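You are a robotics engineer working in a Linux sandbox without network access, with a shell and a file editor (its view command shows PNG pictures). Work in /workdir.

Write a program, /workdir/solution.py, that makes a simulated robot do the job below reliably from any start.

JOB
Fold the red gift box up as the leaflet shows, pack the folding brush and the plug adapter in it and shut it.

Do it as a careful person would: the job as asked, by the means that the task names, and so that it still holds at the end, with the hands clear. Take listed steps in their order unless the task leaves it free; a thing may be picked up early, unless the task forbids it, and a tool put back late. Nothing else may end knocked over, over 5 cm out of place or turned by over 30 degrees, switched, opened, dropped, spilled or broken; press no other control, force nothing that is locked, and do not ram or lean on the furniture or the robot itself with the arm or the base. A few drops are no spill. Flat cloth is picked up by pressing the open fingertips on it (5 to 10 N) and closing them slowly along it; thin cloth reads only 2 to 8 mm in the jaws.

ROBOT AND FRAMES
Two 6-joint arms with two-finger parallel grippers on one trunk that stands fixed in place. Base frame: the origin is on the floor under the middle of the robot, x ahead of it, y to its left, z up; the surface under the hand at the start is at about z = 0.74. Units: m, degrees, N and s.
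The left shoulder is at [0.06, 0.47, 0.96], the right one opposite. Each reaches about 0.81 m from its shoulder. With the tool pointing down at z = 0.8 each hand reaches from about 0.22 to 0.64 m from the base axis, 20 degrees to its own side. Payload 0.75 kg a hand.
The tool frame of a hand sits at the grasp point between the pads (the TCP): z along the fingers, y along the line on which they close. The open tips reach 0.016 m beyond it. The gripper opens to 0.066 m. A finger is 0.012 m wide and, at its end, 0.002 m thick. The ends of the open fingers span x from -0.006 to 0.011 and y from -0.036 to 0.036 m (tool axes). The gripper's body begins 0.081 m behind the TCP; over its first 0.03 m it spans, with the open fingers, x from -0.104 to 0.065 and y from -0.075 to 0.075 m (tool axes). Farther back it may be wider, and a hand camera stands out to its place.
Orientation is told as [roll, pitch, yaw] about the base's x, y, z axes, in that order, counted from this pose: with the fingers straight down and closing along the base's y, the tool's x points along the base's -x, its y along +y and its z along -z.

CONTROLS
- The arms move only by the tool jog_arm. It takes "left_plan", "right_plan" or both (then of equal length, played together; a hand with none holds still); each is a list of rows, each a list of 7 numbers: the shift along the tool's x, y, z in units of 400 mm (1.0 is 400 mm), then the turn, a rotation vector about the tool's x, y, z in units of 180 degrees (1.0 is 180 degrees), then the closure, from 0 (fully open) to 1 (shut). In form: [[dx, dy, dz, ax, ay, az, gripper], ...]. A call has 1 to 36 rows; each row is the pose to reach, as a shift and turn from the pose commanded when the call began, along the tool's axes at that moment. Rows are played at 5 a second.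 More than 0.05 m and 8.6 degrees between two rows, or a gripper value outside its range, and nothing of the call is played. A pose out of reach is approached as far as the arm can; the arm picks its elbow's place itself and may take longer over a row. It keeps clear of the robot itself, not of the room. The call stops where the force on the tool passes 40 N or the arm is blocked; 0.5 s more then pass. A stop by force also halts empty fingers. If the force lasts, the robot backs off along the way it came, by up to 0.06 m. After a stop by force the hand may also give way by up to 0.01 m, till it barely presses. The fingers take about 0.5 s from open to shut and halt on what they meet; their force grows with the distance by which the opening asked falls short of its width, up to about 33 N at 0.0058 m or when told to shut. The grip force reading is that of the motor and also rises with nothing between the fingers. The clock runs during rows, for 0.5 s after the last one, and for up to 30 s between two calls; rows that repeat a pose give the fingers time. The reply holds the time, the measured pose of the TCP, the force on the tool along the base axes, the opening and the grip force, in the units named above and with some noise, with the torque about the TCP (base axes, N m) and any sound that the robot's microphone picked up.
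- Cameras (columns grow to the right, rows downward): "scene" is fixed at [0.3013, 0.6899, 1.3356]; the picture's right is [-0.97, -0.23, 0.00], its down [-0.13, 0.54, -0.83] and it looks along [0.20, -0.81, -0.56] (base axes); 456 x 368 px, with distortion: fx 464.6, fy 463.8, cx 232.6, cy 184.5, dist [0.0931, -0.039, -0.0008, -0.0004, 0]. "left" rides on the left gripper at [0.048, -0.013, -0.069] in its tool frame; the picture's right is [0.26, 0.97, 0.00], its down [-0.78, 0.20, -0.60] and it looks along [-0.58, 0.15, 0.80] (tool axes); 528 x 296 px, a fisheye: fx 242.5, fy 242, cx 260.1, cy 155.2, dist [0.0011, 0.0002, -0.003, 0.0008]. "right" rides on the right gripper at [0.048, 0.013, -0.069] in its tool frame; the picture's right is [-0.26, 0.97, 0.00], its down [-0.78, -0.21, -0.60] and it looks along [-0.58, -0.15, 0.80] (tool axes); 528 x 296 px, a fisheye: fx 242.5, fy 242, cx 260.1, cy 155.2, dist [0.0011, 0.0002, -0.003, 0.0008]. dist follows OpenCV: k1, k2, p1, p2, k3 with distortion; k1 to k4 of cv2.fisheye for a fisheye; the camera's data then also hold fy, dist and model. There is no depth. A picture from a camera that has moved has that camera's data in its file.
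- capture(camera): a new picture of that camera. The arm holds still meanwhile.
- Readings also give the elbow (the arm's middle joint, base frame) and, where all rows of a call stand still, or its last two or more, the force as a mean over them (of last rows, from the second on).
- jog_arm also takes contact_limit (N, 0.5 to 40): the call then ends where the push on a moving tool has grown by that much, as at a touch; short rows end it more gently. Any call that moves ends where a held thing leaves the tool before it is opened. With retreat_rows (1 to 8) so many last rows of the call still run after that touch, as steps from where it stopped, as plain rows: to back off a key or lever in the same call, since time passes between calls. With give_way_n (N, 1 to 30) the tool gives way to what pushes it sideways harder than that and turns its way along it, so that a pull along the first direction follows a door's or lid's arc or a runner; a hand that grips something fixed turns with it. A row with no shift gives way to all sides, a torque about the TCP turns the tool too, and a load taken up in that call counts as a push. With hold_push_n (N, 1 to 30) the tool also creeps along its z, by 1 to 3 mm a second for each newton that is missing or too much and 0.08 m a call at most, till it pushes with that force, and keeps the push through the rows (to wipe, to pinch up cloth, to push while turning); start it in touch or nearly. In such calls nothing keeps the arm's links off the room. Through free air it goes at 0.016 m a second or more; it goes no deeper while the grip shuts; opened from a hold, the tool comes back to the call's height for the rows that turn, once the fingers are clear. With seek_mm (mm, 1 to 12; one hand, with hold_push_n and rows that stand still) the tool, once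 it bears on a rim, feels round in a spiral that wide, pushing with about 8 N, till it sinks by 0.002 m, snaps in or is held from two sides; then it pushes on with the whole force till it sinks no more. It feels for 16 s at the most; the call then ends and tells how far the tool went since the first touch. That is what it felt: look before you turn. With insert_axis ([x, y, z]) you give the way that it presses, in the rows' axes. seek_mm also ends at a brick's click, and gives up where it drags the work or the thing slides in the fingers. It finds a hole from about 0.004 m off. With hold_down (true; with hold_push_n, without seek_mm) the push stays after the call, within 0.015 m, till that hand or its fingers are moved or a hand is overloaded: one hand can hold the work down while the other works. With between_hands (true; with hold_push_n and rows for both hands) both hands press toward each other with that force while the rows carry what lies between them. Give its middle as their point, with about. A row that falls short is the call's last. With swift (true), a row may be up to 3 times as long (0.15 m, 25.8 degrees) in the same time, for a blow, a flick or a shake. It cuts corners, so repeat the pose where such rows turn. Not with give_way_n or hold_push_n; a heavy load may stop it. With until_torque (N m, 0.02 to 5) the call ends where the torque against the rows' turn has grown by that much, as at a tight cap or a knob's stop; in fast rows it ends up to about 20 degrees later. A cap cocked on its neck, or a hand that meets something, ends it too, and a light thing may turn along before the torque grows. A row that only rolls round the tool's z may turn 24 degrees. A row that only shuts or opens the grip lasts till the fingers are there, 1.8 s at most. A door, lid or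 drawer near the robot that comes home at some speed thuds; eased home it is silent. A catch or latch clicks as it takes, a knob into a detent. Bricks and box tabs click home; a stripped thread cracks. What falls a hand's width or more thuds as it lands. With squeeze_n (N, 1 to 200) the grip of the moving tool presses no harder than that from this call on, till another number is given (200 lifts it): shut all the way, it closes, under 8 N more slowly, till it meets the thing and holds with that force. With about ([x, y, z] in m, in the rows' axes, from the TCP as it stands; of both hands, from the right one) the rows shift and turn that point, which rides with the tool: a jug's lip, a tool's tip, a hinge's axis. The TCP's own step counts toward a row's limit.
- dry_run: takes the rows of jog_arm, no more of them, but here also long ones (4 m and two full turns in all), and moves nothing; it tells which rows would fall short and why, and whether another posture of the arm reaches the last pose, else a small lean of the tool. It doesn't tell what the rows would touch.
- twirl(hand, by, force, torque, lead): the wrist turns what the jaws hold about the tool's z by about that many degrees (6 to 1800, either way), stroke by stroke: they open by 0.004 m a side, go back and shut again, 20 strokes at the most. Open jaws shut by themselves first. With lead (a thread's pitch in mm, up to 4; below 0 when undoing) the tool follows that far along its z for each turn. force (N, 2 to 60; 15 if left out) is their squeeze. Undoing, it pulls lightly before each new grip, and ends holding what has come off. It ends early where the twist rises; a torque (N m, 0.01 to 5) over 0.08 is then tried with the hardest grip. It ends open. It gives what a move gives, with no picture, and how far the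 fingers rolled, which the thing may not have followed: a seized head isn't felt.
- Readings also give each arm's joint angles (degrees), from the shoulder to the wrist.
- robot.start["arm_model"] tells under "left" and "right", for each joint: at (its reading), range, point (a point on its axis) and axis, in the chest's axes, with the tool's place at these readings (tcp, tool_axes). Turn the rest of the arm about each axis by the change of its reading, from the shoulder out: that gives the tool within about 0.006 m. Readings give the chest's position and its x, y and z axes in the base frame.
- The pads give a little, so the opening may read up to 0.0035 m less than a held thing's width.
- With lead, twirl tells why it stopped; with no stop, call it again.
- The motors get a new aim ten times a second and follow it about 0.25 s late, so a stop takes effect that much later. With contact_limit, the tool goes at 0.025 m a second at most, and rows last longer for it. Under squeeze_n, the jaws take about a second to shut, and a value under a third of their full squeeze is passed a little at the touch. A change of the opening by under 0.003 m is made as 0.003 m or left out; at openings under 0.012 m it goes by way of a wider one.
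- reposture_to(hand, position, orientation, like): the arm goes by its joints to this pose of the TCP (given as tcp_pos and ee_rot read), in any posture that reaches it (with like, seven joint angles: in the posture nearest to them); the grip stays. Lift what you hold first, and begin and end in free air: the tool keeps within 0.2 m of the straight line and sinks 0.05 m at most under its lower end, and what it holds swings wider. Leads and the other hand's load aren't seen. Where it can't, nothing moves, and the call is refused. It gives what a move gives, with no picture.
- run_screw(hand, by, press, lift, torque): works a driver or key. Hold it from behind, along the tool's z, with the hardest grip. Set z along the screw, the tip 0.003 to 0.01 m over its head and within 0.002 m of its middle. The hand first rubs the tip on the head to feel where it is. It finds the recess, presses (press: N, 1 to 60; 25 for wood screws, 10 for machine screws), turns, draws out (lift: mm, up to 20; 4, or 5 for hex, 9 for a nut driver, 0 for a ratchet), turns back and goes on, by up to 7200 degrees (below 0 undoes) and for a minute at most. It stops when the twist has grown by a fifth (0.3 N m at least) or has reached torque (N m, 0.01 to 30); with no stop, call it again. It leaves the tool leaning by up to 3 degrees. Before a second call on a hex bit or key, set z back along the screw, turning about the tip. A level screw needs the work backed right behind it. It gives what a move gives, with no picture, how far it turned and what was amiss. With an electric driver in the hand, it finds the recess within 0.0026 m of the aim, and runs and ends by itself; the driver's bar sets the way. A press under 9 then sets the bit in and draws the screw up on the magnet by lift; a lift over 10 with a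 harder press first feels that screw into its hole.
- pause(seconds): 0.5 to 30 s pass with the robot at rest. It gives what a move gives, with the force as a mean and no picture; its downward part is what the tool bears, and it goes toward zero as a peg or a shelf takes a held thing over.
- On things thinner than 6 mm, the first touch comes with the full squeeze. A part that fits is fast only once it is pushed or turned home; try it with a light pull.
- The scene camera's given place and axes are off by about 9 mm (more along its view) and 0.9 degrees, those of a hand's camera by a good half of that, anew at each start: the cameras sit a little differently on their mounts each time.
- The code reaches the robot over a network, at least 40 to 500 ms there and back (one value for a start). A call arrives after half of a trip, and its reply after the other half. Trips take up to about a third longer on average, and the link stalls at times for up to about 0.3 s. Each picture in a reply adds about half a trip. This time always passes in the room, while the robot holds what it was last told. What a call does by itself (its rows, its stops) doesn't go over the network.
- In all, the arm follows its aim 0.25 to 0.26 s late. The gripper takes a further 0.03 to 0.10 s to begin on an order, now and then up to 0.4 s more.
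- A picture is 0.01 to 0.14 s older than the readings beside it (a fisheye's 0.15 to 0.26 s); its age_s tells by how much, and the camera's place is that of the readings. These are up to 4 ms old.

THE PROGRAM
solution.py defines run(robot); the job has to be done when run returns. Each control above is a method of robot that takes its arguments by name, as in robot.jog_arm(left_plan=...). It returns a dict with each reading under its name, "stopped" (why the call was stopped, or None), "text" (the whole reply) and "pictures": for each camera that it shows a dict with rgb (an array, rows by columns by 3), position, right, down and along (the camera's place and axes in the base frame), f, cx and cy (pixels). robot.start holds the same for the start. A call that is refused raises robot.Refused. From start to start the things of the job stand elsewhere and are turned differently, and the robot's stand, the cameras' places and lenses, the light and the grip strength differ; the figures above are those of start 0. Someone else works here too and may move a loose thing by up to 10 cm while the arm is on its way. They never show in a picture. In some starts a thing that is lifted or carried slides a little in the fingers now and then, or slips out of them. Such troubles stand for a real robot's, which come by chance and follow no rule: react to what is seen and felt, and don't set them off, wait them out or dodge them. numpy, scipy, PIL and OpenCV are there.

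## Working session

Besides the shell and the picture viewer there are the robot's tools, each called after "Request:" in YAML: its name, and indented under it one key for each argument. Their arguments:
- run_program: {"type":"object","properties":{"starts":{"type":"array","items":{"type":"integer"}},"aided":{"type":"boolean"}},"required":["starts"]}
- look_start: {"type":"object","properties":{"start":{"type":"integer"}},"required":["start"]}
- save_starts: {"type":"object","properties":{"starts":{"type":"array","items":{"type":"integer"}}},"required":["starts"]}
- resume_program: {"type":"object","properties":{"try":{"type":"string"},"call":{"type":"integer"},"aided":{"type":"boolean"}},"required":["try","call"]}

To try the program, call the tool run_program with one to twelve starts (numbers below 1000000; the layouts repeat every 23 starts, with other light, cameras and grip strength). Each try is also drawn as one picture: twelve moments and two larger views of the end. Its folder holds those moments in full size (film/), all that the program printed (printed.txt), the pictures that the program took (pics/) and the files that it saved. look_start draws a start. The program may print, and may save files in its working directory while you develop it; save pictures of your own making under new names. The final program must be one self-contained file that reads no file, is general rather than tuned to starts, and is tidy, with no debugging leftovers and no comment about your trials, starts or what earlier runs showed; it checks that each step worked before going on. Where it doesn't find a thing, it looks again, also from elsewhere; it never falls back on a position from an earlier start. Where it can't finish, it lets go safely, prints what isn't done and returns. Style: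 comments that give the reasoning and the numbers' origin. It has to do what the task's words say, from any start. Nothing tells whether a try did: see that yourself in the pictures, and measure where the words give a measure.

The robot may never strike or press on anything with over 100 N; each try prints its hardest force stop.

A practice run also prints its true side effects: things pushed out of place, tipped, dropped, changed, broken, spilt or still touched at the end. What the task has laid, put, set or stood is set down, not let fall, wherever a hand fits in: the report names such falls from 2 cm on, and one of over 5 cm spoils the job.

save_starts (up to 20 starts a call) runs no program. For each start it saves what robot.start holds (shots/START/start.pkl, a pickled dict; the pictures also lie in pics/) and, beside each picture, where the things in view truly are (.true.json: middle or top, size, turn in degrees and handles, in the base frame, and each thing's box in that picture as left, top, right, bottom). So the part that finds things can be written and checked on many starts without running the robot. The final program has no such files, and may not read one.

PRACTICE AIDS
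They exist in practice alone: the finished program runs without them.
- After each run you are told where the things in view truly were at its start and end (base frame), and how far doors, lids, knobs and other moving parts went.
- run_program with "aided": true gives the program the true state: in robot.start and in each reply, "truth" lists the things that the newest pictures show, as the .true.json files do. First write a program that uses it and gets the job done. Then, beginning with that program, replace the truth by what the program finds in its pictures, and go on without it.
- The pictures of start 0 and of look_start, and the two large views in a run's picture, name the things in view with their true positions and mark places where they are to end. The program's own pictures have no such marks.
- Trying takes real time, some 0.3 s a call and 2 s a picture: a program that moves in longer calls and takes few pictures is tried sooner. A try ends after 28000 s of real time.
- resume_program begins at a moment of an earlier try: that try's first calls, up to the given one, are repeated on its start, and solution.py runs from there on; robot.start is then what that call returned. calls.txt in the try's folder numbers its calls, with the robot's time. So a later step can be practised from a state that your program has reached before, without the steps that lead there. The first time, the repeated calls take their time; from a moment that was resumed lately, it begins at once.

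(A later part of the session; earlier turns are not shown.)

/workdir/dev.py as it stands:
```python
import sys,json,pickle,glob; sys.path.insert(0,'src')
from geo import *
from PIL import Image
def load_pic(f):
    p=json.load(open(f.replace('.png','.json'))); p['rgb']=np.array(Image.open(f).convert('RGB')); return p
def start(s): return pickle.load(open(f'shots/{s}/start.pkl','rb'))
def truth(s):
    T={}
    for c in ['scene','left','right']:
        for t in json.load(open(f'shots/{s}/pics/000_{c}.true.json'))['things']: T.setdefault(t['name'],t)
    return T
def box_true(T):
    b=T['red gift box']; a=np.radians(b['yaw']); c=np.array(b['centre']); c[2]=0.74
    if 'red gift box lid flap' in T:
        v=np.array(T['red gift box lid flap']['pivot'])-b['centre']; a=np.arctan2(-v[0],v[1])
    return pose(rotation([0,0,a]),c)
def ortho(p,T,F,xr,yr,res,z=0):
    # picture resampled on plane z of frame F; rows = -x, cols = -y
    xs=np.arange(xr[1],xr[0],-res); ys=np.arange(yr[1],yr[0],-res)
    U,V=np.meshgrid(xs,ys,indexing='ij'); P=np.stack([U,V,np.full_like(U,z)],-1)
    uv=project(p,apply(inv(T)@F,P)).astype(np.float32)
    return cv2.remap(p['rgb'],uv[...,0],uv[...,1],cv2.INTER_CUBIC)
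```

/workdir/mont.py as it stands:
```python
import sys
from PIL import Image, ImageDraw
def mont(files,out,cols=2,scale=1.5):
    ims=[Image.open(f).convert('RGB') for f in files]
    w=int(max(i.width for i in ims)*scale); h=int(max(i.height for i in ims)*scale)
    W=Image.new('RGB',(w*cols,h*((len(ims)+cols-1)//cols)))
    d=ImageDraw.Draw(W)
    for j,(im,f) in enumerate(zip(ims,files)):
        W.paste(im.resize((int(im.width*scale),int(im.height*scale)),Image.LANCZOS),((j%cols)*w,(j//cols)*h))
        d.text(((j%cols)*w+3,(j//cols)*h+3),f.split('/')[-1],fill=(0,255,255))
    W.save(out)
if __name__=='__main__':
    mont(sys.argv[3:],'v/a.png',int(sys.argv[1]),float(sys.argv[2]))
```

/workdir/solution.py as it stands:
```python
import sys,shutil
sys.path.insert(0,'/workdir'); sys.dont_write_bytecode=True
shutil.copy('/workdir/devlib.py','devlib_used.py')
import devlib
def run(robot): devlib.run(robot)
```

View /workdir/start0/pics/000_scene.png

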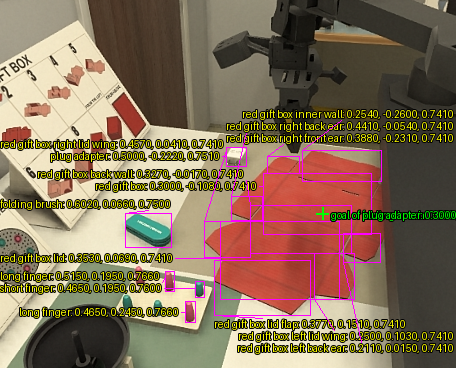

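```bash
cd /workdir; for r in 024 025 026 027 028; do echo "== $r"; f=$(ls runs/${r}_start8/devlib_used.py 2>/dev/null); [ -n "$f" ] && awk '/^def body/{p=1} p' $f; done; echo; cut -c1-210 runs/029_start8/printed.txt | head -60
```

```text
== 024
def body(b,resumed):
    L,R=b.arms
    b.go(R,move(0,0,100)@R.goal)
    k=ratchet(b,R,'inner',0,200,L=56.5,keep=True)
    hold(b,L,(0,25),32,gap=20,push=8)
    B=b.true; G=R.now; H=hinge(B,'front')@move(0,0,-1.5); p=apply(inv(H),apply(G,mm(3,0,16)))
    def P(f):
        tip=apply(H@turn(1,-f),p); T=H@turn(1,-f*0.2)@inv(H)@G; T[:3,3]+=tip-apply(T,mm(3,0,16)); return T
    for f0,f1 in((0,30),(30,60),(60,92)):
        b.go(R,*[P(f) for f in np.linspace(f0,f1,8)],hold=25*(f1>90)); b.tell(R,'raised')
    b.picture()
    b.go(R,*[P(f) for f in np.linspace(92,60,8)]); b.go(R,R.goal,gap=50,hold=5,squeeze_n=200); b.go(R,move(0,0,75)@R.goal); b.tell(R,'off'); b.mark('front')
    B=b.true
    keys=[(B.v['front']-10,B.v['rim'],B.v['inner'],28,60),(90,B.v['rim'],B.v['inner']+5,28,60),(88,30,40,28,62),(86,42,55,28,62),(90,50,70,10,50),(90,75,85,0,26),(90,90,90,0,13)]
    k=best(R,lambda spin:cup(B,keys,spin)[0],spin=(k['spin'],))
    T,g=cup(B,keys[:1]*2,**k); b.go(R,move(0,-20,45)@T[0],gap=g[0]); b.go(R,move(0,-10,0)@T[0])
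    for j in range(len(keys)-1):
        T,g=cup(B,keys[j:j+2],n=10,**k); b.play(R,R.ik(T),gap=g,hold=2); b.tell(R,str(keys[j+1]))
        if j==2: b.picture(); b.picture(R); away(b,L)
    b.picture(R)
    shut(b,R,R.goal,0,20); b.tell(R,'squeezed')
    b.go(R,R.goal,gap=25,hold=4,squeeze_n=200); b.go(R,move(0,0,110)@R.goal); b.tell(R,'off'); b.picture(R); b.picture(); b.mark('rolled')
== 025
def body(b,resumed):
    C=pickle.load(open('/workdir/cal6.pkl','rb'))
    for a in b.arms: a.err=C[8,a.hand]; b.sync(a,a.q)
    L,R=b.arms
    b.swing(R,R.ik(pose(p=[.2,-.75,1.05])@turn(2,-60)@DOWN))
    home=L.ik(pose(p=[.15,.8,1.0])@turn(2,75)@DOWN)
    b.swing(L,L.ik(pose(p=[.36,.45,1.0])@DOWN)); b.swing(L,home); b.picture(); b.swing(L,L.ik(pose(p=[.36,.45,1.0])@DOWN))
    c=np.array([.40,.20,1.02])
    for tilt,az in ((0,0),(35,-30),(75,0),(45,-90)):
        for gap,spins in((0,range(-150,151,30)),(66,(135,90,45,0,-45,-90,-135))):
            for s in spins:
                T=pose(p=c)@turn(2,az)@turn(1,-tilt)@DOWN@move(0,0,85)
                q=L.ik(T); q[5]=np.radians(s)
                if np.isnan(q).any(): continue
                b.swing(L,q,gap=gap,hold=4); p=b.picture(); b.log[-1]['pic']['lq']=L.q; b.log[-1]['pic']['lgap']=L.gap
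    print(brief(b.true))
== 026
def body(b,resumed):
    L,R=b.arms
    b.go(R,move(0,0,100)@R.goal)
    k=ratchet(b,R,'inner',0,200,L=56.5,keep=True)
    B=b.true; G=R.now; H=hinge(B,'front')@move(0,0,-1.5); p=apply(inv(H),apply(G,mm(3,0,16)))
    def P(f):
        tip=apply(H@turn(1,-f),p); T=H@turn(1,-f*0.12)@inv(H)@G; T[:3,3]+=tip-apply(T,mm(3,0,16)); return T
    Th=find_hold(b,L,np.array([P(f) for f in (0,30,60,75,92)]+[move(0,0,70)@P(60)]),3,[(x,y) for x in(-30,0,30) for y in (10,25)])
    hold_at(b,L,Th)
    for f0,f1 in((0,30),(30,60),(60,92)):
        b.go(R,*[P(f) for f in np.linspace(f0,f1,8)],hold=25*(f1>90)); b.tell(R,'raised')
    b.picture()
    b.go(R,*[P(f) for f in np.linspace(92,60,8)]); b.go(R,R.goal,gap=50,hold=5,squeeze_n=200); b.go(R,move(0,0,75)@R.goal); b.tell(R,'off'); b.mark('front')
    B=b.true
    keys=[(B.v['front']-10,B.v['rim'],B.v['inner'],28,60),(90,B.v['rim'],B.v['inner']+5,28,60),(88,30,40,28,62),(86,42,55,28,62),(90,50,70,10,50),(90,75,85,0,26),(90,90,90,0,13)]
    k=best(R,lambda spin:cup(B,keys,spin)[0],spin=(k['spin'],))
    T,g=cup(B,keys[:1]*2,**k); b.go(R,move(0,-20,45)@T[0],gap=g[0]); b.go(R,move(0,-10,0)@T[0])
    for j in range(len(keys)-1):
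        T,g=cup(B,keys[j:j+2],n=10,**k); b.play(R,R.ik(T),gap=g,hold=2); b.tell(R,str(keys[j+1]))
        if j==2: b.picture(); b.picture(R); b.go(L,L.goal@move(0,0,-40)); away(b,L)
    b.picture(R)
    shut(b,R,R.goal,0,20); b.tell(R,'squeezed')
    b.go(R,R.goal,gap=25,hold=4,squeeze_n=200); b.go(R,move(0,0,110)@R.goal); b.tell(R,'off'); b.picture(R); b.picture(); b.mark('rolled')
== 027
def body(b,resumed):
    L,R=b.arms; k=dict(spin=-1)
    B=b.true
    keys=[(B.v['front']-10,B.v['rim'],B.v['inner'],28,30),(76,2,45,28,20),(76,6,70,28,10),(77,10,93,25,4),(80,15,105,18,3),(84,22,115,10,3),(87,40,118,0,3),(89,60,113,0,3),(90,75,105,0,3)]
    T,g=cup(B,keys[:1]*2,**k); b.go(R,move(0,-20,45)@T[0],gap=g[0]); b.go(R,move(0,-10,0)@T[0])
    for j in range(len(keys)-1):
        T,g=cup(B,keys[j:j+2],n=6,**k); b.play(R,R.ik(T),gap=g,hold=2); b.tell(R,str(keys[j+1])); b.picture(R)
        if j==2: b.picture(); b.go(L,L.goal@move(0,0,-40)); away(b,L)
    shut(b,R,R.goal,0,20); b.tell(R,'squeezed')
    b.go(R,R.goal,gap=25,hold=4,squeeze_n=200); b.go(R,move(0,0,110)@R.goal); b.tell(R,'off'); b.picture(R); b.picture(); b.mark('rolled')
== 028
def body(b,resumed):
    L,R=b.arms
    hold(b,L,(0,190),25)
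    B=b.true
    def P(s,spin=1):
        p=apply(inv(B.F)@B.copy(sideL=s).frames()['sideL'],mm(-91.5-47,0,0))*1000
        return straddle(B.F@move(*p)@turn(2,180),-np.interp(s,(90,130),(15,0)),0,spin=spin)
    k=best(R,lambda spin:np.array([P(s,spin) for s in (60,90,120,150)]),spin=(1,-1))
    reach(b,R,move(-8,0,0)@P(68,**k),0)
    b.go(R,*[P(s,**k) for s in np.linspace(68,125,10)]); b.tell(R,'125')
    for s,f in((135,0),(145,0),(150,3),(150,7),(152,12),(152,18)):
        b.go(R,P(s,**k),push=f,step=.004,hold=10); b.tell(R,'%d %d'%(s,f))
    b.picture(R); b.wait(5); b.go(R,*[P(s,**k) for s in np.linspace(150,70,10)],hold=3); b.tell(R,'off')

75 hold l tip [  3.3 183.9   7. ] off [-0.9  0.4  0.2] 0.1 F [-2.   3.1  8.9] gap 40.1 (0.3763 -0.1380 3.0) sideR=70 sideL~75
best [(36.94154500308712, {'spin': 1}), (30.925365938786747, {'spin': -1})]
82 135 r tip [-40.9   4.7  36. ] off [-1.4  1.6  0.2] 0.5 F [-6.7 -4.5  2.9] gap 40.8 (0.3764 -0.1382 3.0) sideR=70 sideL=133
83 pressed r tip [-31.9   3.9  26.1] off [ 5.7 -0.4  0.5] 0.9 F [-9.9 -2.6 15. ] gap 41.3 (0.3830 -0.1377 4.5) sideR=70 sideL=150 earFL=-32 earBL=-32
85 off r tip [-93.    5.9  76.1] off [-1.1  0.3 -0.4] 0.4 F [-0.9 -0.4 -2.7] gap 40.6 (0.3831 -0.1377 4.5) sideR~70 earFL=-13 earBL=-13
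best [(40.17862522132387, {'spin': 1}), (38.780574372723564, {'spin': -1})]
92 135 r tip [45.3 -5.6 38.8] off [ 5.3 -2.9  3. ] 0.8 F [ 8.2  3.9 -1.1] gap 40.8 (0.3826 -0.1379 4.4) sideR=127 earFL~-13 earBL=-13
93 pressed r tip [29.6 -3.9 25.9] off [-2.8 -1.5  1.7] 0.7 F [ 5.7 -2.3 16.7] gap 41.0 (0.3810 -0.1383 4.0) sideR=152 earFR=-38 earBR=-38 earFL~-13 earBL=-13
95 off r tip [86.8 -2.4 75.9] off [-0.5 -0.5 -0.6] 0.2 F [-1.3  0.6 -3.8] gap 40.6 (0.3811 -0.1383 4.0) earFR=-16 earBR=-16 earFL~-13 earBL=-13
105 dragged r tip [ 2.7 -8.9  5.5] off [-1.5  2.2  1. ] 0.3 F [-2.1 -7.4 11. ] gap 65.8 (0.3573 -0.0933 1.7) earFR=-16 earBR=-16 earFL=-13 earBL=-13
112 hold l tip [  3.5 194.    6.5] off [-0.4 -0.8  0.4] 0.3 F [-0.2  0.7  7.8] gap 40.1 (0.3567 -0.0944 1.4) earFR=-16 earBR=-16 earFL=-13 earBL~-13
best [(14.849665587445285, {'spin': 1}), (-99.0, {'spin': -1})]
117 around r tip [-103.1 -103.4   43.6] off [-0.2 -0.3  0.6] 0.2 F [ 2.  -0.   2.7] gap 25.9 (0.3566 -0.0944 1.4) earFR~-16 earBR~-16 earFL=-13 earBL=-13
118 pinched r tip [-103.5 -104.5   42. ] off [-0.7 -1.3 -1. ] 0.1 F [ 0.8 -0.3  3.6] gap 2.4 (0.3566 -0.0944 1.3) earFR~-16 earBR~-16 earFL=-14 earBL=-13
119 up r tip [-103.5 -104.6   42. ] off [-1.3 -1.4 -1.1] 0.2 F [-1.6 -2.7  3.1] gap 2.4 (0.3566 -0.0944 1.3) earFR~-16 earBR~-16 earFL=-14 earBL=-13
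120 turned r tip [-57.6 -86.   43.5] off [-0.2 -2.3 -1.2] 0.4 F [-4.4 -4.7  1.1] gap 2.4 (0.3566 -0.0944 1.3) earFR~-16 earBR~-16 earFL=59 earBL=-13
121 turned r tip [-53.9 -51.3  44. ] off [ 0.5 -2.1 -0.8] 0.5 F [-3.9 -6.1  1.1] gap 2.4 (0.3566 -0.0944 1.3) earFR~-16 earBR~-16 earFL=109 earBL=-13
123 turned r tip [-71.1 -29.4  43.5] off [ 1.2 -1.6 -0.7] 0.6 F [-2.  -5.3  1.9] gap 2.4 (0.3565 -0.0944 1.3) earFR~-16 earBR=-16 earFL=149 earBL=-13
124 back r tip [-51.4 -64.2  44.5] off [ 0.5 -0.9 -0.5] 0.3 F [ 4.7  4.3 -2.8] gap 2.4 (0.3566 -0.0944 1.3) earFR~-16 earBR~-16 earBL=-13
126 off r tip [-51.3 -63.9  79.7] off [ 0.6 -0.7 -0.2] 0.3 F [-0.2  0.4 -4.4] gap 20.4 (0.3566 -0.0944 1.3) earFR~-16 earBR~-16 earBL=-13
best [(48.50543236684466, {'spin': 1}), (-99.0, {'spin': -1})]
132 around r tip [102.8 -96.4  43.6] off [-0.1  0.4  0.6] 0.3 F [0.4 0.7 0.7] gap 26.4 (0.3566 -0.0944 1.4) earFR=-16 earBR~-16 earBL=-13
133 pinched r tip [102.8 -96.9  42.5] off [-0.1  0.  -0.5] 0.2 F [ 0.1 -0.2  3. ] gap 2.2 (0.3566 -0.0944 1.4) earFR=-16 earBR~-16 earBL=-13
134 up r tip [102.7 -97.   42.6] off [ 0.2 -0.1 -0.5] 0.2 F [1.7 0.7 1.3] gap 2.2 (0.3566 -0.0944 1.4) earFR=-16 earBR~-16 earBL=-13
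135 turned r tip [ 64.5 -81.8  44. ] off [ 1.7 -1.1 -0.6] 0.2 F [ 5.4  2.6 -2.2] gap 2.2 (0.3566 -0.0944 1.3) earFR=60 earBR~-16 earBL=-13
136 turned r tip [ 61.8 -53.4  43.9] off [ 1.3 -2.3 -0.7] 0.1 F [-5.3 -5.5  2. ] gap 2.2 (0.3563 -0.0945 1.3) earFR=110 earBR~-16 earBL=-13
138 turned r tip [ 76.9 -35.9  43.5] off [ 1.3 -2.9 -0.6] 0.3 F [-6.1 -6.5  3. ] gap 2.2 (0.3565 -0.0944 1.3) earFR=151 earBR=-16 earBL=-13
139 back r tip [ 60.1 -64.3  44.4] off [ 2.3 -1.  -0.3] 0.5 F [ 6.1  4.7 -1.7] gap 2.2 (0.3568 -0.0944 1.4) earBR~-16 earBL=-13
141 off r tip [ 59.2 -64.5  78.9] off [ 1.5 -1.3 -0.8] 0.2 F [ 0.8 -0.  -3.9] gap 20.2 (0.3568 -0.0944 1.4) earBR~-16 earBL=-13
152 dragged r tip [ 3.1 11.9  6.3] off [-1.4  1.6  1. ] 0.3 F [-2.4 -8.   9.4] gap 65.5 (0.3512 -0.0636 0.9) earBR=-16 earBL~-13
160 hold r tip [   5.2 -143.9    6.7] off [-0.5  1.2  0.6] 0.1 F [-0.7 -1.2  9.6] gap 39.6 (0.3516 -0.0630 1.1) earBR=-16 earBL=-13
best [(3.806201828263418, {'spin': -1}), (2.6492207501384097, {'spin': 1})]
164 around l tip [-103.5  102.8   43.6] off [-1.1 -0.3  0.5] 0.3 F [ 0.7 -1.2  1.5] gap 25.9 (0.3515 -0.0629 1.1) earBR~-16 earBL=-13
165 pinched l tip [-102.3  102.8   42.9] off [ 0.  -0.2 -0.2] 0.4 F [ 0.7 -0.9  3.7] gap 2.4 (0.3515 -0.0629 1.1) earBR~-16 earBL=-13
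166 up l tip [-102.3  102.8   42.8] off [-0.1 -0.2 -0.3] 0.4 F [ 2.3 -1.5  5.7] gap 2.4 (0.3515 -0.0629 1.1) earBR~-16 earBL=-13
167 turned l tip [-57.   84.4  44.6] off [ 0.5  0.7 -0.2] 0.4 F [-4.8  6.2  2. ] gap 2.4 (0.3515 -0.0630 1.1) earBR=-16 earBL=59
168 turned l tip [-53.3  50.3  44.2] off [ 1.2  1.1 -0.6] 0.6 F [-3.4  9.5  2. ] gap 2.2 (0.3515 -0.0630 1.1) earBR=-16 earBL=109
170 turned l tip [-71.1  28.9  43.8] off [ 1.3  1.  -0.4] 0.3 F [-2.9  8.8  2. ] gap 2.4 (0.3515 -0.0630 1.1) earBR=-16 earBL=150
171 back l tip [-51.2  63.4  44.3] off [ 0.7  0.2 -0.6] 0.2 F [ 5.3 -8.3 -2.1] gap 2.2 (0.3515 -0.0630 1.1) earBR=-16
173 off l tip [-50.8  63.4  80.1] off [1.  0.3 0.2] 0.2 F [-0.6  0.8 -3.9] gap 20.2 (0.3515 -0.0630 1.1) earBR=-16
183 dragged r tip [-15.   14.5   6.3] off [-11.7   3.    1. ] 1.4 F [-0.1 -0.8  0.5] gap 65.5 (0.2977 -0.0346 -3.3) earBR=-16
191 hold r tip [   5.  -142.8    6.7] off [0.  0.2 0.6] 0.3 F [0.7 0.5 8.6] gap 39.6 (0.2973 -0.0350 -3.2) earBR=-16
best [(20.401642936699467, {'spin': -1}), (-99.0, {'spin': 1})]
195 around l tip [102.9  95.5  43.7] off [-0.1 -1.3  0.8] 0.3 F [ 1.3 -0.4  2.2] gap 26.2 (0.2973 -0.0351 -3.2) earBR=-16
196 pinched l tip [103.   96.   42.8] off [-0.1 -0.8 -0.2] 0.2 F [ 0.9 -0.5  2.6] gap 2.4 (0.2973 -0.0351 -3.2) earBR=-15
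197 up l tip [102.   96.4  42.9] off [-0.5 -0.5 -0.2] 0.2 F [-1.1  0.  -0.8] gap 2.4 (0.2973 -0.0351 -3.2) earBR=-15
198 turned l tip [65.5 81.1 44.1] off [ 1.8  0.9 -0.4] 0.3 F [-3.1  6.5  1.2] gap 2.4 (0.2966 -0.0348 -3.0) earBR=59
199 turned l tip [62.1 52.8 44.3] off [ 1.2  2.  -0.3] 0.2 F [-4.8  7.6  1.9] gap 2.4 (0.2967 -0.0348 -3.0) earBR=109
201 turned l tip [77.6 34.3 43.5] off [ 1.5  1.8 -0.6] 0.2 F [-5.2  7.3  2.6] gap 2.4 (0.2967 -0.0348 -3.1) earBR=151
202 back l tip [60.2 63.6 44. ] off [ 1.5  0.7 -0.7] 0.5 F [ 6.8 -8.4 -2.4] gap 2.4 (0.2967 -0.0348 -3.1) 
204 off l tip [59.4 63.7 79.6] off [ 0.7  0.9 -0.1] 0.2 F [-0.6  1.2 -3. ] gap 20.4 (0.2968 -0.0348 -3.1) 
214 dragged r tip [8.4 0.  6. ] off [ 3.9 -4.5  0.7] 1.0 F [ 1.   6.4 -1.2] gap 65.8 (0.3292 -0.0767 -0.5) 
217  r tip [ 7.6  2.2 24.1] off [ 3.7 -4.  -1.2] 0.4 F [ 1.6  2.4 -2.9] gap 65.5 (0.3298 -0.0784 -0.4) 
MARK earsB 217
```

```bash
cd /workdir; cat > t3.py <<'E'
from dev import *
for s in range(23):
    T=truth(s); F=box_true(T); st=start(s)
    def f(n):
        t=T.get(n); return '%.2f %5.2f %4.0f'%(t['centre'][0],t['centre'][1],t['yaw']) if t else '   unseen    '
    pegs=np.array([t['centre'] for n,t in T.items() if 'finger' in n]) 
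    print(s,'box %.2f %5.2f %4.0f'%(F[0,3],F[1,3],np.degrees(np.arctan2(F[1,0],F[0,0]))),'brush',f('folding brush'),'adap',f('plug adapter'),'cam',np.round(st['pictures']['scene']['position'],2),'L',np.round(st['left_tcp_pos'],2),'R',np.round(st['right_tcp_pos'],2))
print([n for n in truth(0)])
E
python3 t3.py
```

```text
0 box 0.30 -0.11  -17 brush 0.60  0.07  158 adap 0.50 -0.22   -4 cam [0.3  0.69 1.34] L [0.34 0.08 1.  ] R [ 0.4  -0.32  1.02]
1 box 0.36 -0.08  -28 brush 0.57 -0.18 -164 adap 0.66  0.16  -44 cam [ 0.37 -0.63  1.42] L [0.35 0.69 1.01] R [ 0.37 -0.2   1.04]
2 box 0.35 -0.17   -4 brush 0.57 -0.03 -128 adap 0.56 -0.26   29 cam [0.11 0.9  1.93] L [0.39 0.62 1.04] R [ 0.35 -0.35  1.06]
3 box 0.34 -0.04  -11 brush 0.62  0.12  104 adap 0.58 -0.16   73 cam [ 0.03 -0.26  1.7 ] L [0.34 0.7  1.05] R [ 0.26 -0.12  1.07]
4 box 0.33 -0.02   37 brush 0.50  0.20 -130 adap 0.57 -0.07   23 cam [ 0.3  -0.62  1.53] L [0.32 0.14 1.01] R [ 0.33 -0.12  1.  ]
5 box 0.40  0.04   35 brush 0.68  0.15 -130 adap 0.60 -0.17  -72 cam [-0.3   0.75  2.18] L [0.36 0.21 0.99] R [ 0.33 -0.12  1.03]
6 box 0.35 -0.02  -34 brush 0.65  0.10  150 adap 0.62 -0.13  -10 cam [0.16 0.68 1.31] L [0.39 0.15 0.96] R [ 0.45 -0.26  0.96]
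7 box 0.30 -0.03  -29 brush 0.48 -0.12   62 adap 0.58 -0.07  127 cam [0.29 0.67 1.43] L [0.34 0.11 0.99] R [ 0.31 -0.18  1.07]
8 box 0.35 -0.14    2 brush 0.57 -0.02   47 adap 0.59 -0.21 -128 cam [0.42 0.57 1.39] L [0.35 0.03 0.97] R [ 0.35 -0.3   1.04]
9 box 0.32 -0.14  -17 brush 0.61  0.05   28 adap 0.55 -0.16  149 cam [ 0.36 -0.76  1.41] L [0.35 0.03 1.  ] R [ 0.44 -0.27  0.98]
10 box 0.38 -0.29  -18 brush 0.58  0.06  111 adap 0.61 -0.23 -154 cam [-0.18  0.87  1.82] L [0.4  0.59 0.93] R [ 0.45 -0.4   0.99]
11 box 0.30 -0.04  -10 brush 0.58  0.05  -45 adap 0.58 -0.21   41 cam [ 0.18 -0.69  1.87] L [0.36 0.68 1.02] R [ 0.36 -0.21  1.05]
12 box 0.30 -0.05   10 brush 0.56  0.02  -65 adap 0.51 -0.11  166 cam [ 0.23 -0.74  1.33] L [0.33 0.13 1.03] R [ 0.35 -0.22  1.06]
13 box 0.38 -0.11    7 brush 0.61 -0.18  -72 adap 0.58 -0.07   84 cam [-0.3   0.73  1.86] L [0.38 0.65 1.04] R [ 0.42 -0.32  1.02]
14 box 0.34 -0.09   -4 brush 0.58 -0.01 -112 adap 0.65 -0.22   24 cam [ 0.2  -0.92  1.61] L [0.37 0.65 0.97] R [ 0.35 -0.23  1.05]
15 box 0.38 -0.09   26 brush 0.60  0.09  125 adap 0.63 -0.05  -91 cam [ 0.25 -0.71  1.39] L [0.39 0.15 0.94] R [ 0.37 -0.2   1.03]
16 box 0.32 -0.17   -3 brush 0.60  0.09   20 adap 0.55 -0.19 -168 cam [0.44 0.61 1.35] L [0.35 0.07 1.04] R [ 0.36 -0.29  1.  ]
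17 box 0.41  0.05   20 brush 0.62  0.16   63 adap 0.62 -0.15 -102 cam [ 0.1  -0.74  1.77] L [0.36 0.2  0.97] R [ 0.42 -0.77  1.  ]
18 box 0.35 -0.14   21 brush 0.55  0.03   32 adap 0.57 -0.08 -131 cam [ 0.15 -1.07  1.55] L [0.34 0.08 0.98] R [ 0.43 -0.35  1.02]
19 box 0.43 -0.16   29 brush 0.59  0.05   10 adap 0.69 -0.24  168 cam [0.16 0.91 1.97] L [0.37 0.65 1.02] R [ 0.36 -0.32  1.03]
20 box 0.33  0.00  -11 brush 0.59  0.16   27 adap 0.56 -0.08  -33 cam [0.29 0.87 1.65] L [0.32 0.73 1.  ] R [ 0.32 -0.14  0.99]
21 box 0.29 -0.14  -26 brush 0.58 -0.12 -120 adap 0.54 -0.23 -168 cam [ 0.33 -0.76  1.4 ] L [ 0.29 -0.01  0.94] R [ 0.37 -0.32  1.01]
22 box 0.36 -0.09   37 brush 0.66  0.15   73 adap 0.62 -0.17 -158 cam [ 0.22 -0.64  1.5 ] L [0.34 0.11 1.04] R [ 0.35 -0.23  1.01]
['red gift box', 'folding brush', 'red gift box inside', 'plug adapter', 'red gift box lid', 'red gift box lid flap', 'red gift box back wall', 'red gift box left lid wing', 'red gift box right lid wing', 'short finger', 'red gift box right front ear', 'red gift box left back ear', 'red gift box right back ear', 'long finger', 'red gift box inner wall']
```

```bash
cd /workdir; ls old; cat old/cal5.py; awk '/^def body/{p=1} p' runs/005_start8/devlib_used.py 2>/dev/null | head -40; ls runs/005_start8 | head; ls runs | tail -70 | tr '\n' ' '
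```

```text
arm.py
arm0.py
cal1.py
cal2.py
cal3.py
cal4.py
cal5.py
exp1.py
fit0.py
geo.py
hand_view.py
rect1.py
tab.py
tab2.py
x_1box.py
from dev import *
from scipy.optimize import least_squares
exec(open('src/arm.py').read())
out=pickle.load(open('cal1.pkl','rb')); np.set_printoptions(linewidth=200,suppress=True,precision=2); C={}
for s,D in out.items():
  for h in('left','right'):
    a=Arm(h,start(s)); d=[x for x in D if x['h']==h]
    for x in d: x['q']=a.ik(x['cam']@inv(a.mount),x['q'],False,-.1)[0]
    def res(v):
        r=[]
        for x in d:
            Dl=inv(x['true'])@a.camera(x,v); c=np.array([0,0,.13]); r+=list((app(Dl,c)-c)*1000)+list(logR(Dl[:3,:3])*200)
        return np.r_[r,v/np.array([.01]*3+[.005]*3+[.02]*3+[.05]*3+[.01]*3+[.005]*3)*.7]
    v=least_squares(res,np.zeros(18),loss='cauchy').x; C[s,h]=v
    print(s,h,np.degrees(v[:3]),v[3:6]*1e3,np.degrees(v[6:12]),np.degrees(v[12:15]),v[15:]*1e3)
pickle.dump(C,open('cal5.pkl','wb'))
calls.txt
film
film.png
log.pkl
pics
printed.txt
solution.py
003_start0 004_start8 005_start14 005_start3 005_start8 006_start3 006_start8 007_start8 008_start8 009_start8 010_start8 011_start8 012_start8 013_start8 014_start8 015_start8 016_start8 017_start8 018_start8 019_start8 020_start8 021_start8 022_start8 023_start8 024_start8 025_start8 026_start8 027_start8 028_start8 029_start8 030_start8 031_start8 032_start8 033_start8 034_start8 035_start8 036_start8 037_start8 038_start8 039_start8 040_start8 041_start8 042_start8 043_start8 044_start8 045_start8 046_start8 047_start8 048_start8 049_start8 050_start8 051_start8 052_start8 053_start8 054_start8 055_start8 056_start8 057_start8 058_start8 059_start8 060_start8 061_start8 062_start8 063_start8 
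```

```bash
cd /workdir; cat old/cal1.py | head -40; echo ....; sed -n '/^def body/,$p' runs/005_start8/solution.py | head -40; tail -40 old/exp1.py; python3 - <<'E'
import pickle,numpy as np
np.set_printoptions(linewidth=200,suppress=True,precision=1)
C=pickle.load(open('cal6.pkl','rb'))
for k,v in C.items(): print(k,np.degrees(v[:3]),v[3:6]*1e3,np.degrees(v[6:12]),np.degrees(v[12:15]),v[15:]*1e3)
E
```

```text
from fit0 import *
import fit0
exec(open('src/arm0.py').read())
half=[(0,-187),(33,-187),(34.5,-190),(65,-190),(66.5,-187),(86.5,-187),(89,-124),(92,-123.5),(92,-64),(94.5,-64),(94.5,-123),(137,-123),(146.5,-104.5),(146.5,-63),(148.5,-63),(148.5,63),(146.5,63),(146.5,104),(137,122.3),(94.5,122.3),(94.5,64),(92,64),(92,124),(88,124),(88,128.5),(96,130),(107,137),(117,148),(127,163),(137,182),(137,221.5),(88,239.5),(88,246.6),(82,247),(70.5,295),(0,295)]
P,N=samples(segs(half)); keep=~((np.abs(P[:,0])<0.096)&(np.abs(P[:,0])>0.0905)&(np.abs(P[:,1])<.123)&(np.abs(N[:,0])>.9))&~((np.abs(P[:,0])<.075)&(np.abs(P[:,1])<.07)); P=P[keep];N=N[keep]
out={}
for s in (8,14,3):
    L=pickle.load(open(f'runs/005_start{s}/log.pkl','rb')); F=box_true(truth(s)); D=[]
    E={'left':np.eye(3),'right':np.eye(3)}
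    for i,e in enumerate(L):
        if e['kind']!='shot': continue
        h=e['cam']; p=e['r']['pictures'][h]; e=L[i-1]; T0=cam_pose(p); best=None
        for R in (np.eye(3),E[h]):
            C,k,er=fit(p,inv(pose(R@T0[:3,:3],T0[:3,3]))@F,P,N)
            if best is None or er/k<best[2]/best[1]: best=(C,k,er)
        C,k,er=best; T1=F@inv(C)
        if er<0.5 and k>100:
            E[h]=T1[:3,:3]@T0[:3,:3].T
            D.append(dict(h=h,q=np.radians(np.array(e['r'][h+'_joint angles'])[Kin.J]),T=pose(rpy2R(e['r'][h+'_ee_rot']),e['r'][h+'_tcp_pos']),cam=T0,true=T1,k=k,er=er,cmd=e['cmd'][h],force=e['r'][h+'_force'],i=i))
        if s==8: print(h,k,round(er,2),np.round((T1[:3,3]-T0[:3,3])*1000,1),np.round(np.degrees(logR(T1[:3,:3]@T0[:3,:3].T)),2),np.round(e['r'][h+'_joint angles']).astype(int)[Kin.J],np.round((np.array(e['r'][h+'_tcp_pos'])-e['cmd'][h][:3,3])*1000,1))
    out[s]=D; print(s,len(D))
pickle.dump(out,open('cal1.pkl','wb'))
....
def body(b,resumed):
    C=pickle.load(open('/workdir/cal5.pkl','rb')); L,R=b.arms['left'],b.arms['right']
    for h,a in b.arms.items(): a.err=C[8,h]
    F=true_box(b)@pose(rotv([0,0,np.radians(.3)]),[0,0,0])
    b.sync(R,R.solve(down([0.4,-0.3,0.92],30,10))); b.sync(L,L.solve(down([0.36,0.1,0.92],-80,35)))
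    z=lean(-80,42); y=[1,0,0]
    b.travel(L,hand(F,[-20,20,30],z,y),closure=0.3); b.go(L,hand(F,[-20,20,7],z,y),step=.008); b.go(L,hand(F,[-20,20,6],z,y),push=[0,2,-10],hold=2); tell(b,L,F,'hold')
    z=lean(180,5); y=[1,0,0]; tip=(3,33,16)
    b.travel(R,hand(F,[158,-30,30],z,y,tip),closure=0)
    b.go(R,hand(F,[158,-30,0],z,y,tip),step=.008); b.go(R,hand(F,[156,-30,0],z,y,tip),push=[0,0,-2],hold=1); tell(b,R,F,'down')
    b.go(R,hand(F,[148.5,-30,0],z,y,tip),step=.003,push=[0,0,-2],hold=1); tell(b,R,F,'touch')
    b.go(R,hand(F,[142,-30,0],z,y,tip),step=.003,push=[0,0,-1],hold=1); tell(b,R,F,'preload')
    def P(a):
        r=57-6.5*min(1,(90-a)/45); t=np.radians(a)
        return hand(F,[91.5+r*np.cos(t)+1.5*np.sin(t),-30,57*np.sin(t)*(1-.3*a/90)],z,y,tip)
    for A in ((5,10,15,20,25,30),(45,),(60,),(75,),(90,)):
        b.go(R,*[P(a) for a in A],step=.006,hold=0); tell(b,R,F,A[-1])
        if A[-1] in(30,90): b.shot('left')
    b.go(R,hand(F,[135,-30,38],z,y,tip),step=.01,hold=1); tell(b,R,F,'back')
    b.go(R,hand(F,[145,-30,70],z,y,tip),step=.01,hold=1); tell(b,R,F,'off')
    for i in range(3):
        b.note('pause',b.robot.pause(seconds=5)); tell(b,R,F,'wait')
    b.shot('left'); b.shot('scene')
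    b.mark('side')
(8, 'left') [ 0.4 -0.4 -0.2] [-3.3 -1.8  0.9] [-0.9  0.2  0.1  3.2 -1.6 -1. ] [-0.4  0.4  0.2] [-0.3  1.4  5.1]
(8, 'right') [-0.2 -0.5  0.1] [ 4.8 -0.1  2. ] [ 0.4  0.3  0.6 -1.8  0.3 -1.2] [-0.2  0.1  0.1] [-4.2 -3.9  6.4]
(14, 'left') [ 0.4 -0.1 -0.2] [-6.4 -5.7  0.9] [-1.2  0.4 -0.3  4.9 -1.6  1.2] [ 0.1 -0.3 -0.1] [-1.   1.8  4. ]
(14, 'right') [0.1 0.4 0. ] [-1.2 -4.4 -1.8] [ 0.2 -0.1 -0.6  0.5 -0.2 -0.9] [0.1 0.4 0.2] [ 0.7 -0.3 -9.7]
(3, 'left') [-0.1 -0.1  0.2] [ 5.  -1.   0.3] [ 1.  -0.1  0.1 -2.7  2.3 -0.3] [-0.1 -0.1 -0. ] [-2.  -1.9 -2.5]
(3, 'right') [ 0.1 -0.2 -0. ] [-4.2 -1.4 -0.3] [-0.   0.2 -0.1  0.1 -1.1  4.1] [-0.4  0.   0.1] [ 7.5 -3.1  4.2]
```

```bash
cd /workdir; python3 mont.py 4 0.9 $(for s in 1 2 4 5 9 10 13 17 19 21 22 14; do echo shots/$s/pics/000_scene.png; done)
```

```text
(no output)
```

View /workdir/v/a.png

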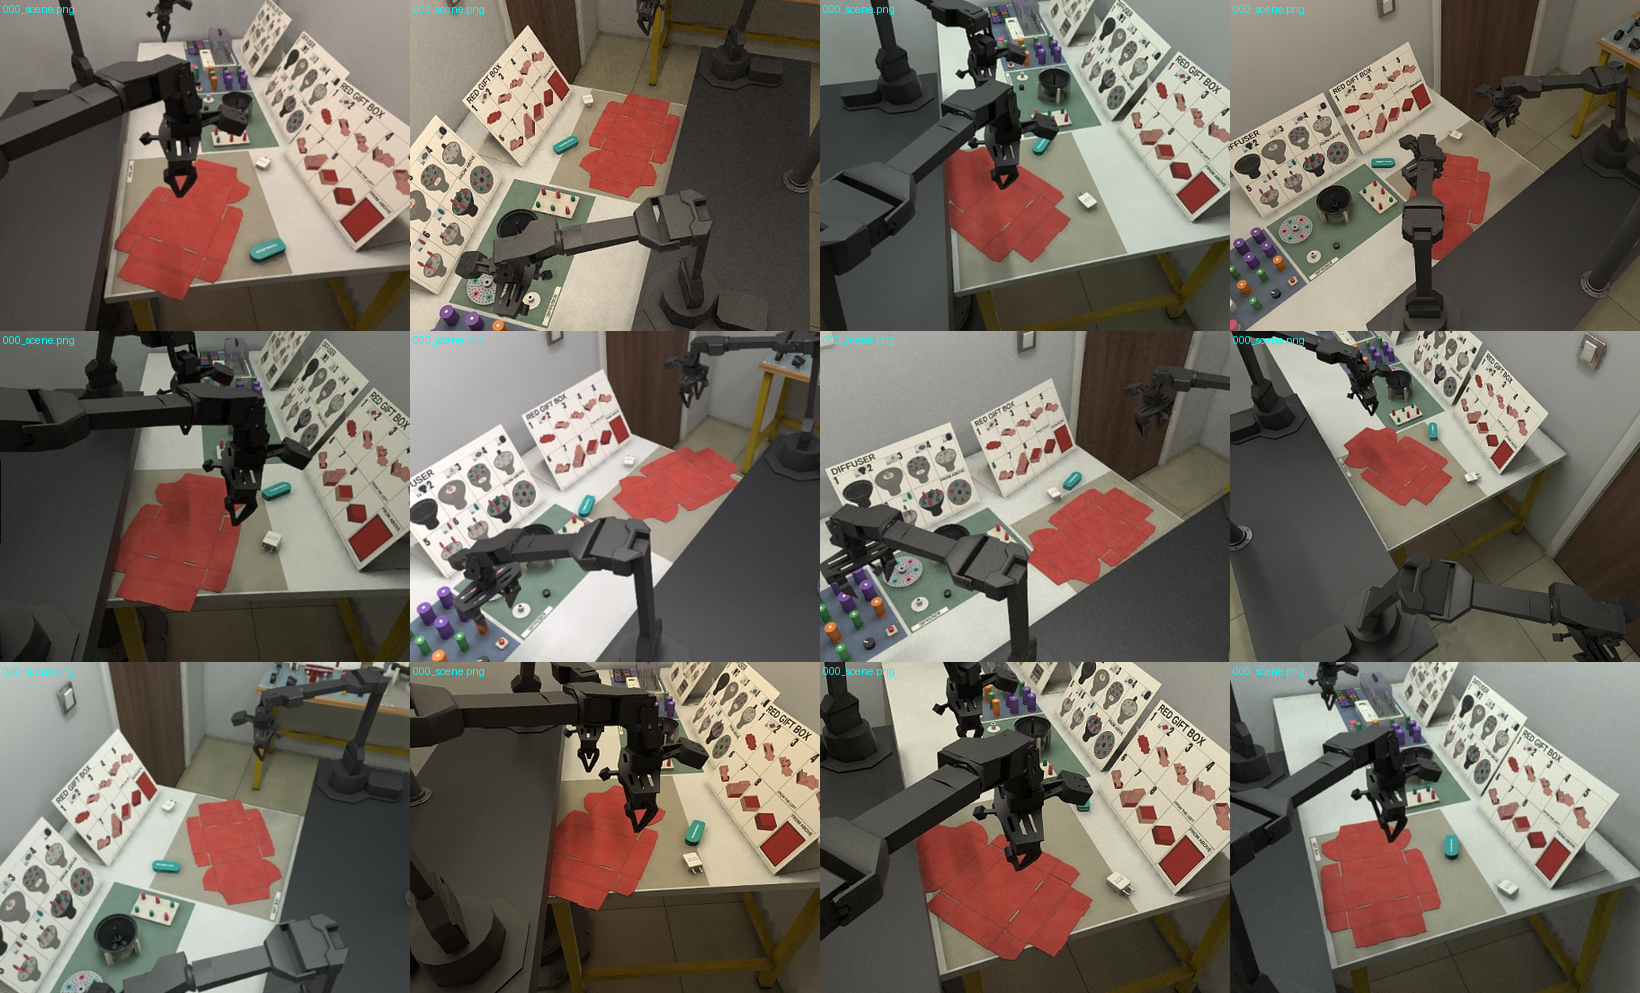

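```bash
cd /workdir; python3 -V; grep -rhi "refus" runs/*/printed.txt | cut -c1-330 | sort | uniq -c | sort -rn | head -12; grep -rh "was stopped" runs/*/printed.txt | cut -c1-250 | sort | uniq -c | sort -rn | head; echo; cut -c1-200 runs/034_start8/printed.txt | head -30
```

```text
Python 3.13.15
      1 ['stopped', 'text', 'time_s', 'left_tcp_pos', 'left_ee_rot', 'left_force', 'left_torque', 'left_finger_gap', 'left_grip_force', 'left_joint angles', 'left_elbow', 'right_tcp_pos', 'right_ee_rot', 'right_force', 'right_torque', 'right_finger_gap', 'right_grip_force', 'right_joint angles', 'right_elbow', 'chest position', 'chest a
      7     raise Trouble(f"the {arm.hand} arm was stopped: {reply['stopped']}")
      2 devlib.Trouble: the left arm was stopped: None
      1 the right arm was stopped: stopped in row 4 (right hand): the held thing left the tool; the commanded pose is now the measured one
      1 the right arm was stopped: stopped in row 3 (right hand): the held thing left the tool; the commanded pose is now the measured one
      1 devlib.Trouble: the right arm was stopped: stopped in row 8 (right hand): the force on the tool passed its limit at 40 N (the readings are from after the stop); the commanded pose is now the measured one
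      1 devlib.Trouble: the right arm was stopped: stopped in row 6 (right hand): the force on the tool passed its limit at 40 N (the readings are from after the stop); the commanded pose is now the measured one
      1 devlib.Trouble: the right arm was stopped: stopped in row 5 (right hand): the arm was blocked (hand on the other arm); the commanded pose is now the measured one
      1 devlib.Trouble: the right arm was stopped: stopped in row 4 (right hand): the held thing left the tool; the commanded pose is now the measured one
      1 devlib.Trouble: the right arm was stopped: None
      1 devlib.Trouble: the arm was stopped: None

best [(23.62114061557167, {'spin': -1}), (23.048921867315105, {'spin': 1})]
222 down r tip [   3.  -158.8    5.2] off [-0.   0.4  1.2] 0.2 F [1.6 0.8 3.7] gap 65.5 (0.3298 -0.0783 -0.4) 
223 slid r tip [   2.5 -154.4    5.6] off [-1.8  8.   1.6] 1.1 F [-3.4 -3.6  2.5] gap 65.5 (0.3292 -0.0620 -0.6) 
[-15.5  -1.7   1.6]
224 eased r tip [   2.9 -154.6    5. ] off [-1.1  0.1  1. ] 0.2 F [-4.4 -4.9  5.3] gap 65.5 (0.3292 -0.0618 -0.5) 
226 press r tip [   2.9 -154.3    1.7] off [-1.1  0.7  0.2] 0.1 F [-3.2 -2.  17.5] gap 65.5 (0.3292 -0.0618 -0.5) 
227 grip r tip [   2.9 -154.2    1.7] off [-1.   1.   0.2] 0.1 F [-1.6 -0.8 14.8] gap 65.0 (0.3292 -0.0618 -0.5) 
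229 rolled r tip [   3.2 -145.2   26.9] off [ 0.1  0.9 -0.9] 0.7 F [-5.3 -8.9 16.7] gap 58.1 (0.3294 -0.0600 -0.3) inner=14
231 back r tip [   2.9 -159.6    3.7] off [ 1.2 -0.2  0.7] 0.3 F [3.2 3.1 3.1] gap 66.0 (0.3302 -0.0570 -0.0) 
233 grip r tip [   3.3 -155.     3.7] off [ 1.2 -0.9  0.7] 0.4 F [-1.1 -3.4 13.2] gap 56.9 (0.3298 -0.0590 -0.0) 
235 rolled r tip [   3.1 -143.6   25.6] off [1.3 1.  1. ] 0.9 F [-5.5 -9.  19.6] gap 55.2 (0.3301 -0.0589 -0.0) inner=18
237 back r tip [   1.7 -158.4    3.7] off [0.6 0.8 0.7] 0.2 F [3.3 4.3 3.6] gap 66.0 (0.3298 -0.0571 0.3) inner=5
239 grip r tip [   1.8 -150.5    3.9] off [ 2.7 -5.8  0.9] 0.8 F [-1.5 -6.8 17.2] gap 52.3 (0.3327 -0.0518 0.1) inner=5
241 rolled r tip [   1.3 -141.    22.9] off [0.8 4.9 0.1] 1.1 F [-3.7 -5.6 17.5] gap 47.3 (0.3331 -0.0560 -0.6) inner=23
243 back r tip [  -0.7 -158.2    3.6] off [-0.5  2.7  0.6] 0.2 F [3.5 5.5 1.3] gap 66.0 (0.3327 -0.0553 -0.2) inner=9
247 grip r tip [  -0.5 -127.4    3.7] off [0.6 4.8 0.7] 0.5 F [-1.  -0.1  8.5] gap 5.0 (0.3347 -0.0590 -0.6) inner=20
MARK rimpinch 247
holds [(9, 5, 80, (30, 25), 15, -110, 180), (8, 4, 56, (0, 25), 25, -90, 180), (8, 2, 56, (-30, 10), 25, -90, 180), (8, -7, 56, (30, 25), 25, -70, 180), (7, 1, 56, (30, 10), 25, -90, 180), (7, 7, 56, 
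252 hold l tip [27.4 22.4  3.1] off [-1.6 -0.2 -0.6] 0.4 F [ 2.1 -3.7 12.7] gap 10.3 (0.3347 -0.0592 -0.7) inner=19
254 raised r tip [ -0.3 -68.8  61.6] off [ 0.3 -4.2 -0.9] 0.9 F [-4.5 -8.4  0.9] gap 2.9 (0.3348 -0.0589 -0.7) front=88 inner=4
257 off r tip [  0.1 -95.8 130. ] off [ 0.6 -0.7 -0.4] 0.3 F [-0.9 -1.  -3. ] gap 49.7 (0.3348 -0.0589 -0.7) front=49 inner=7
MARK front 258
```

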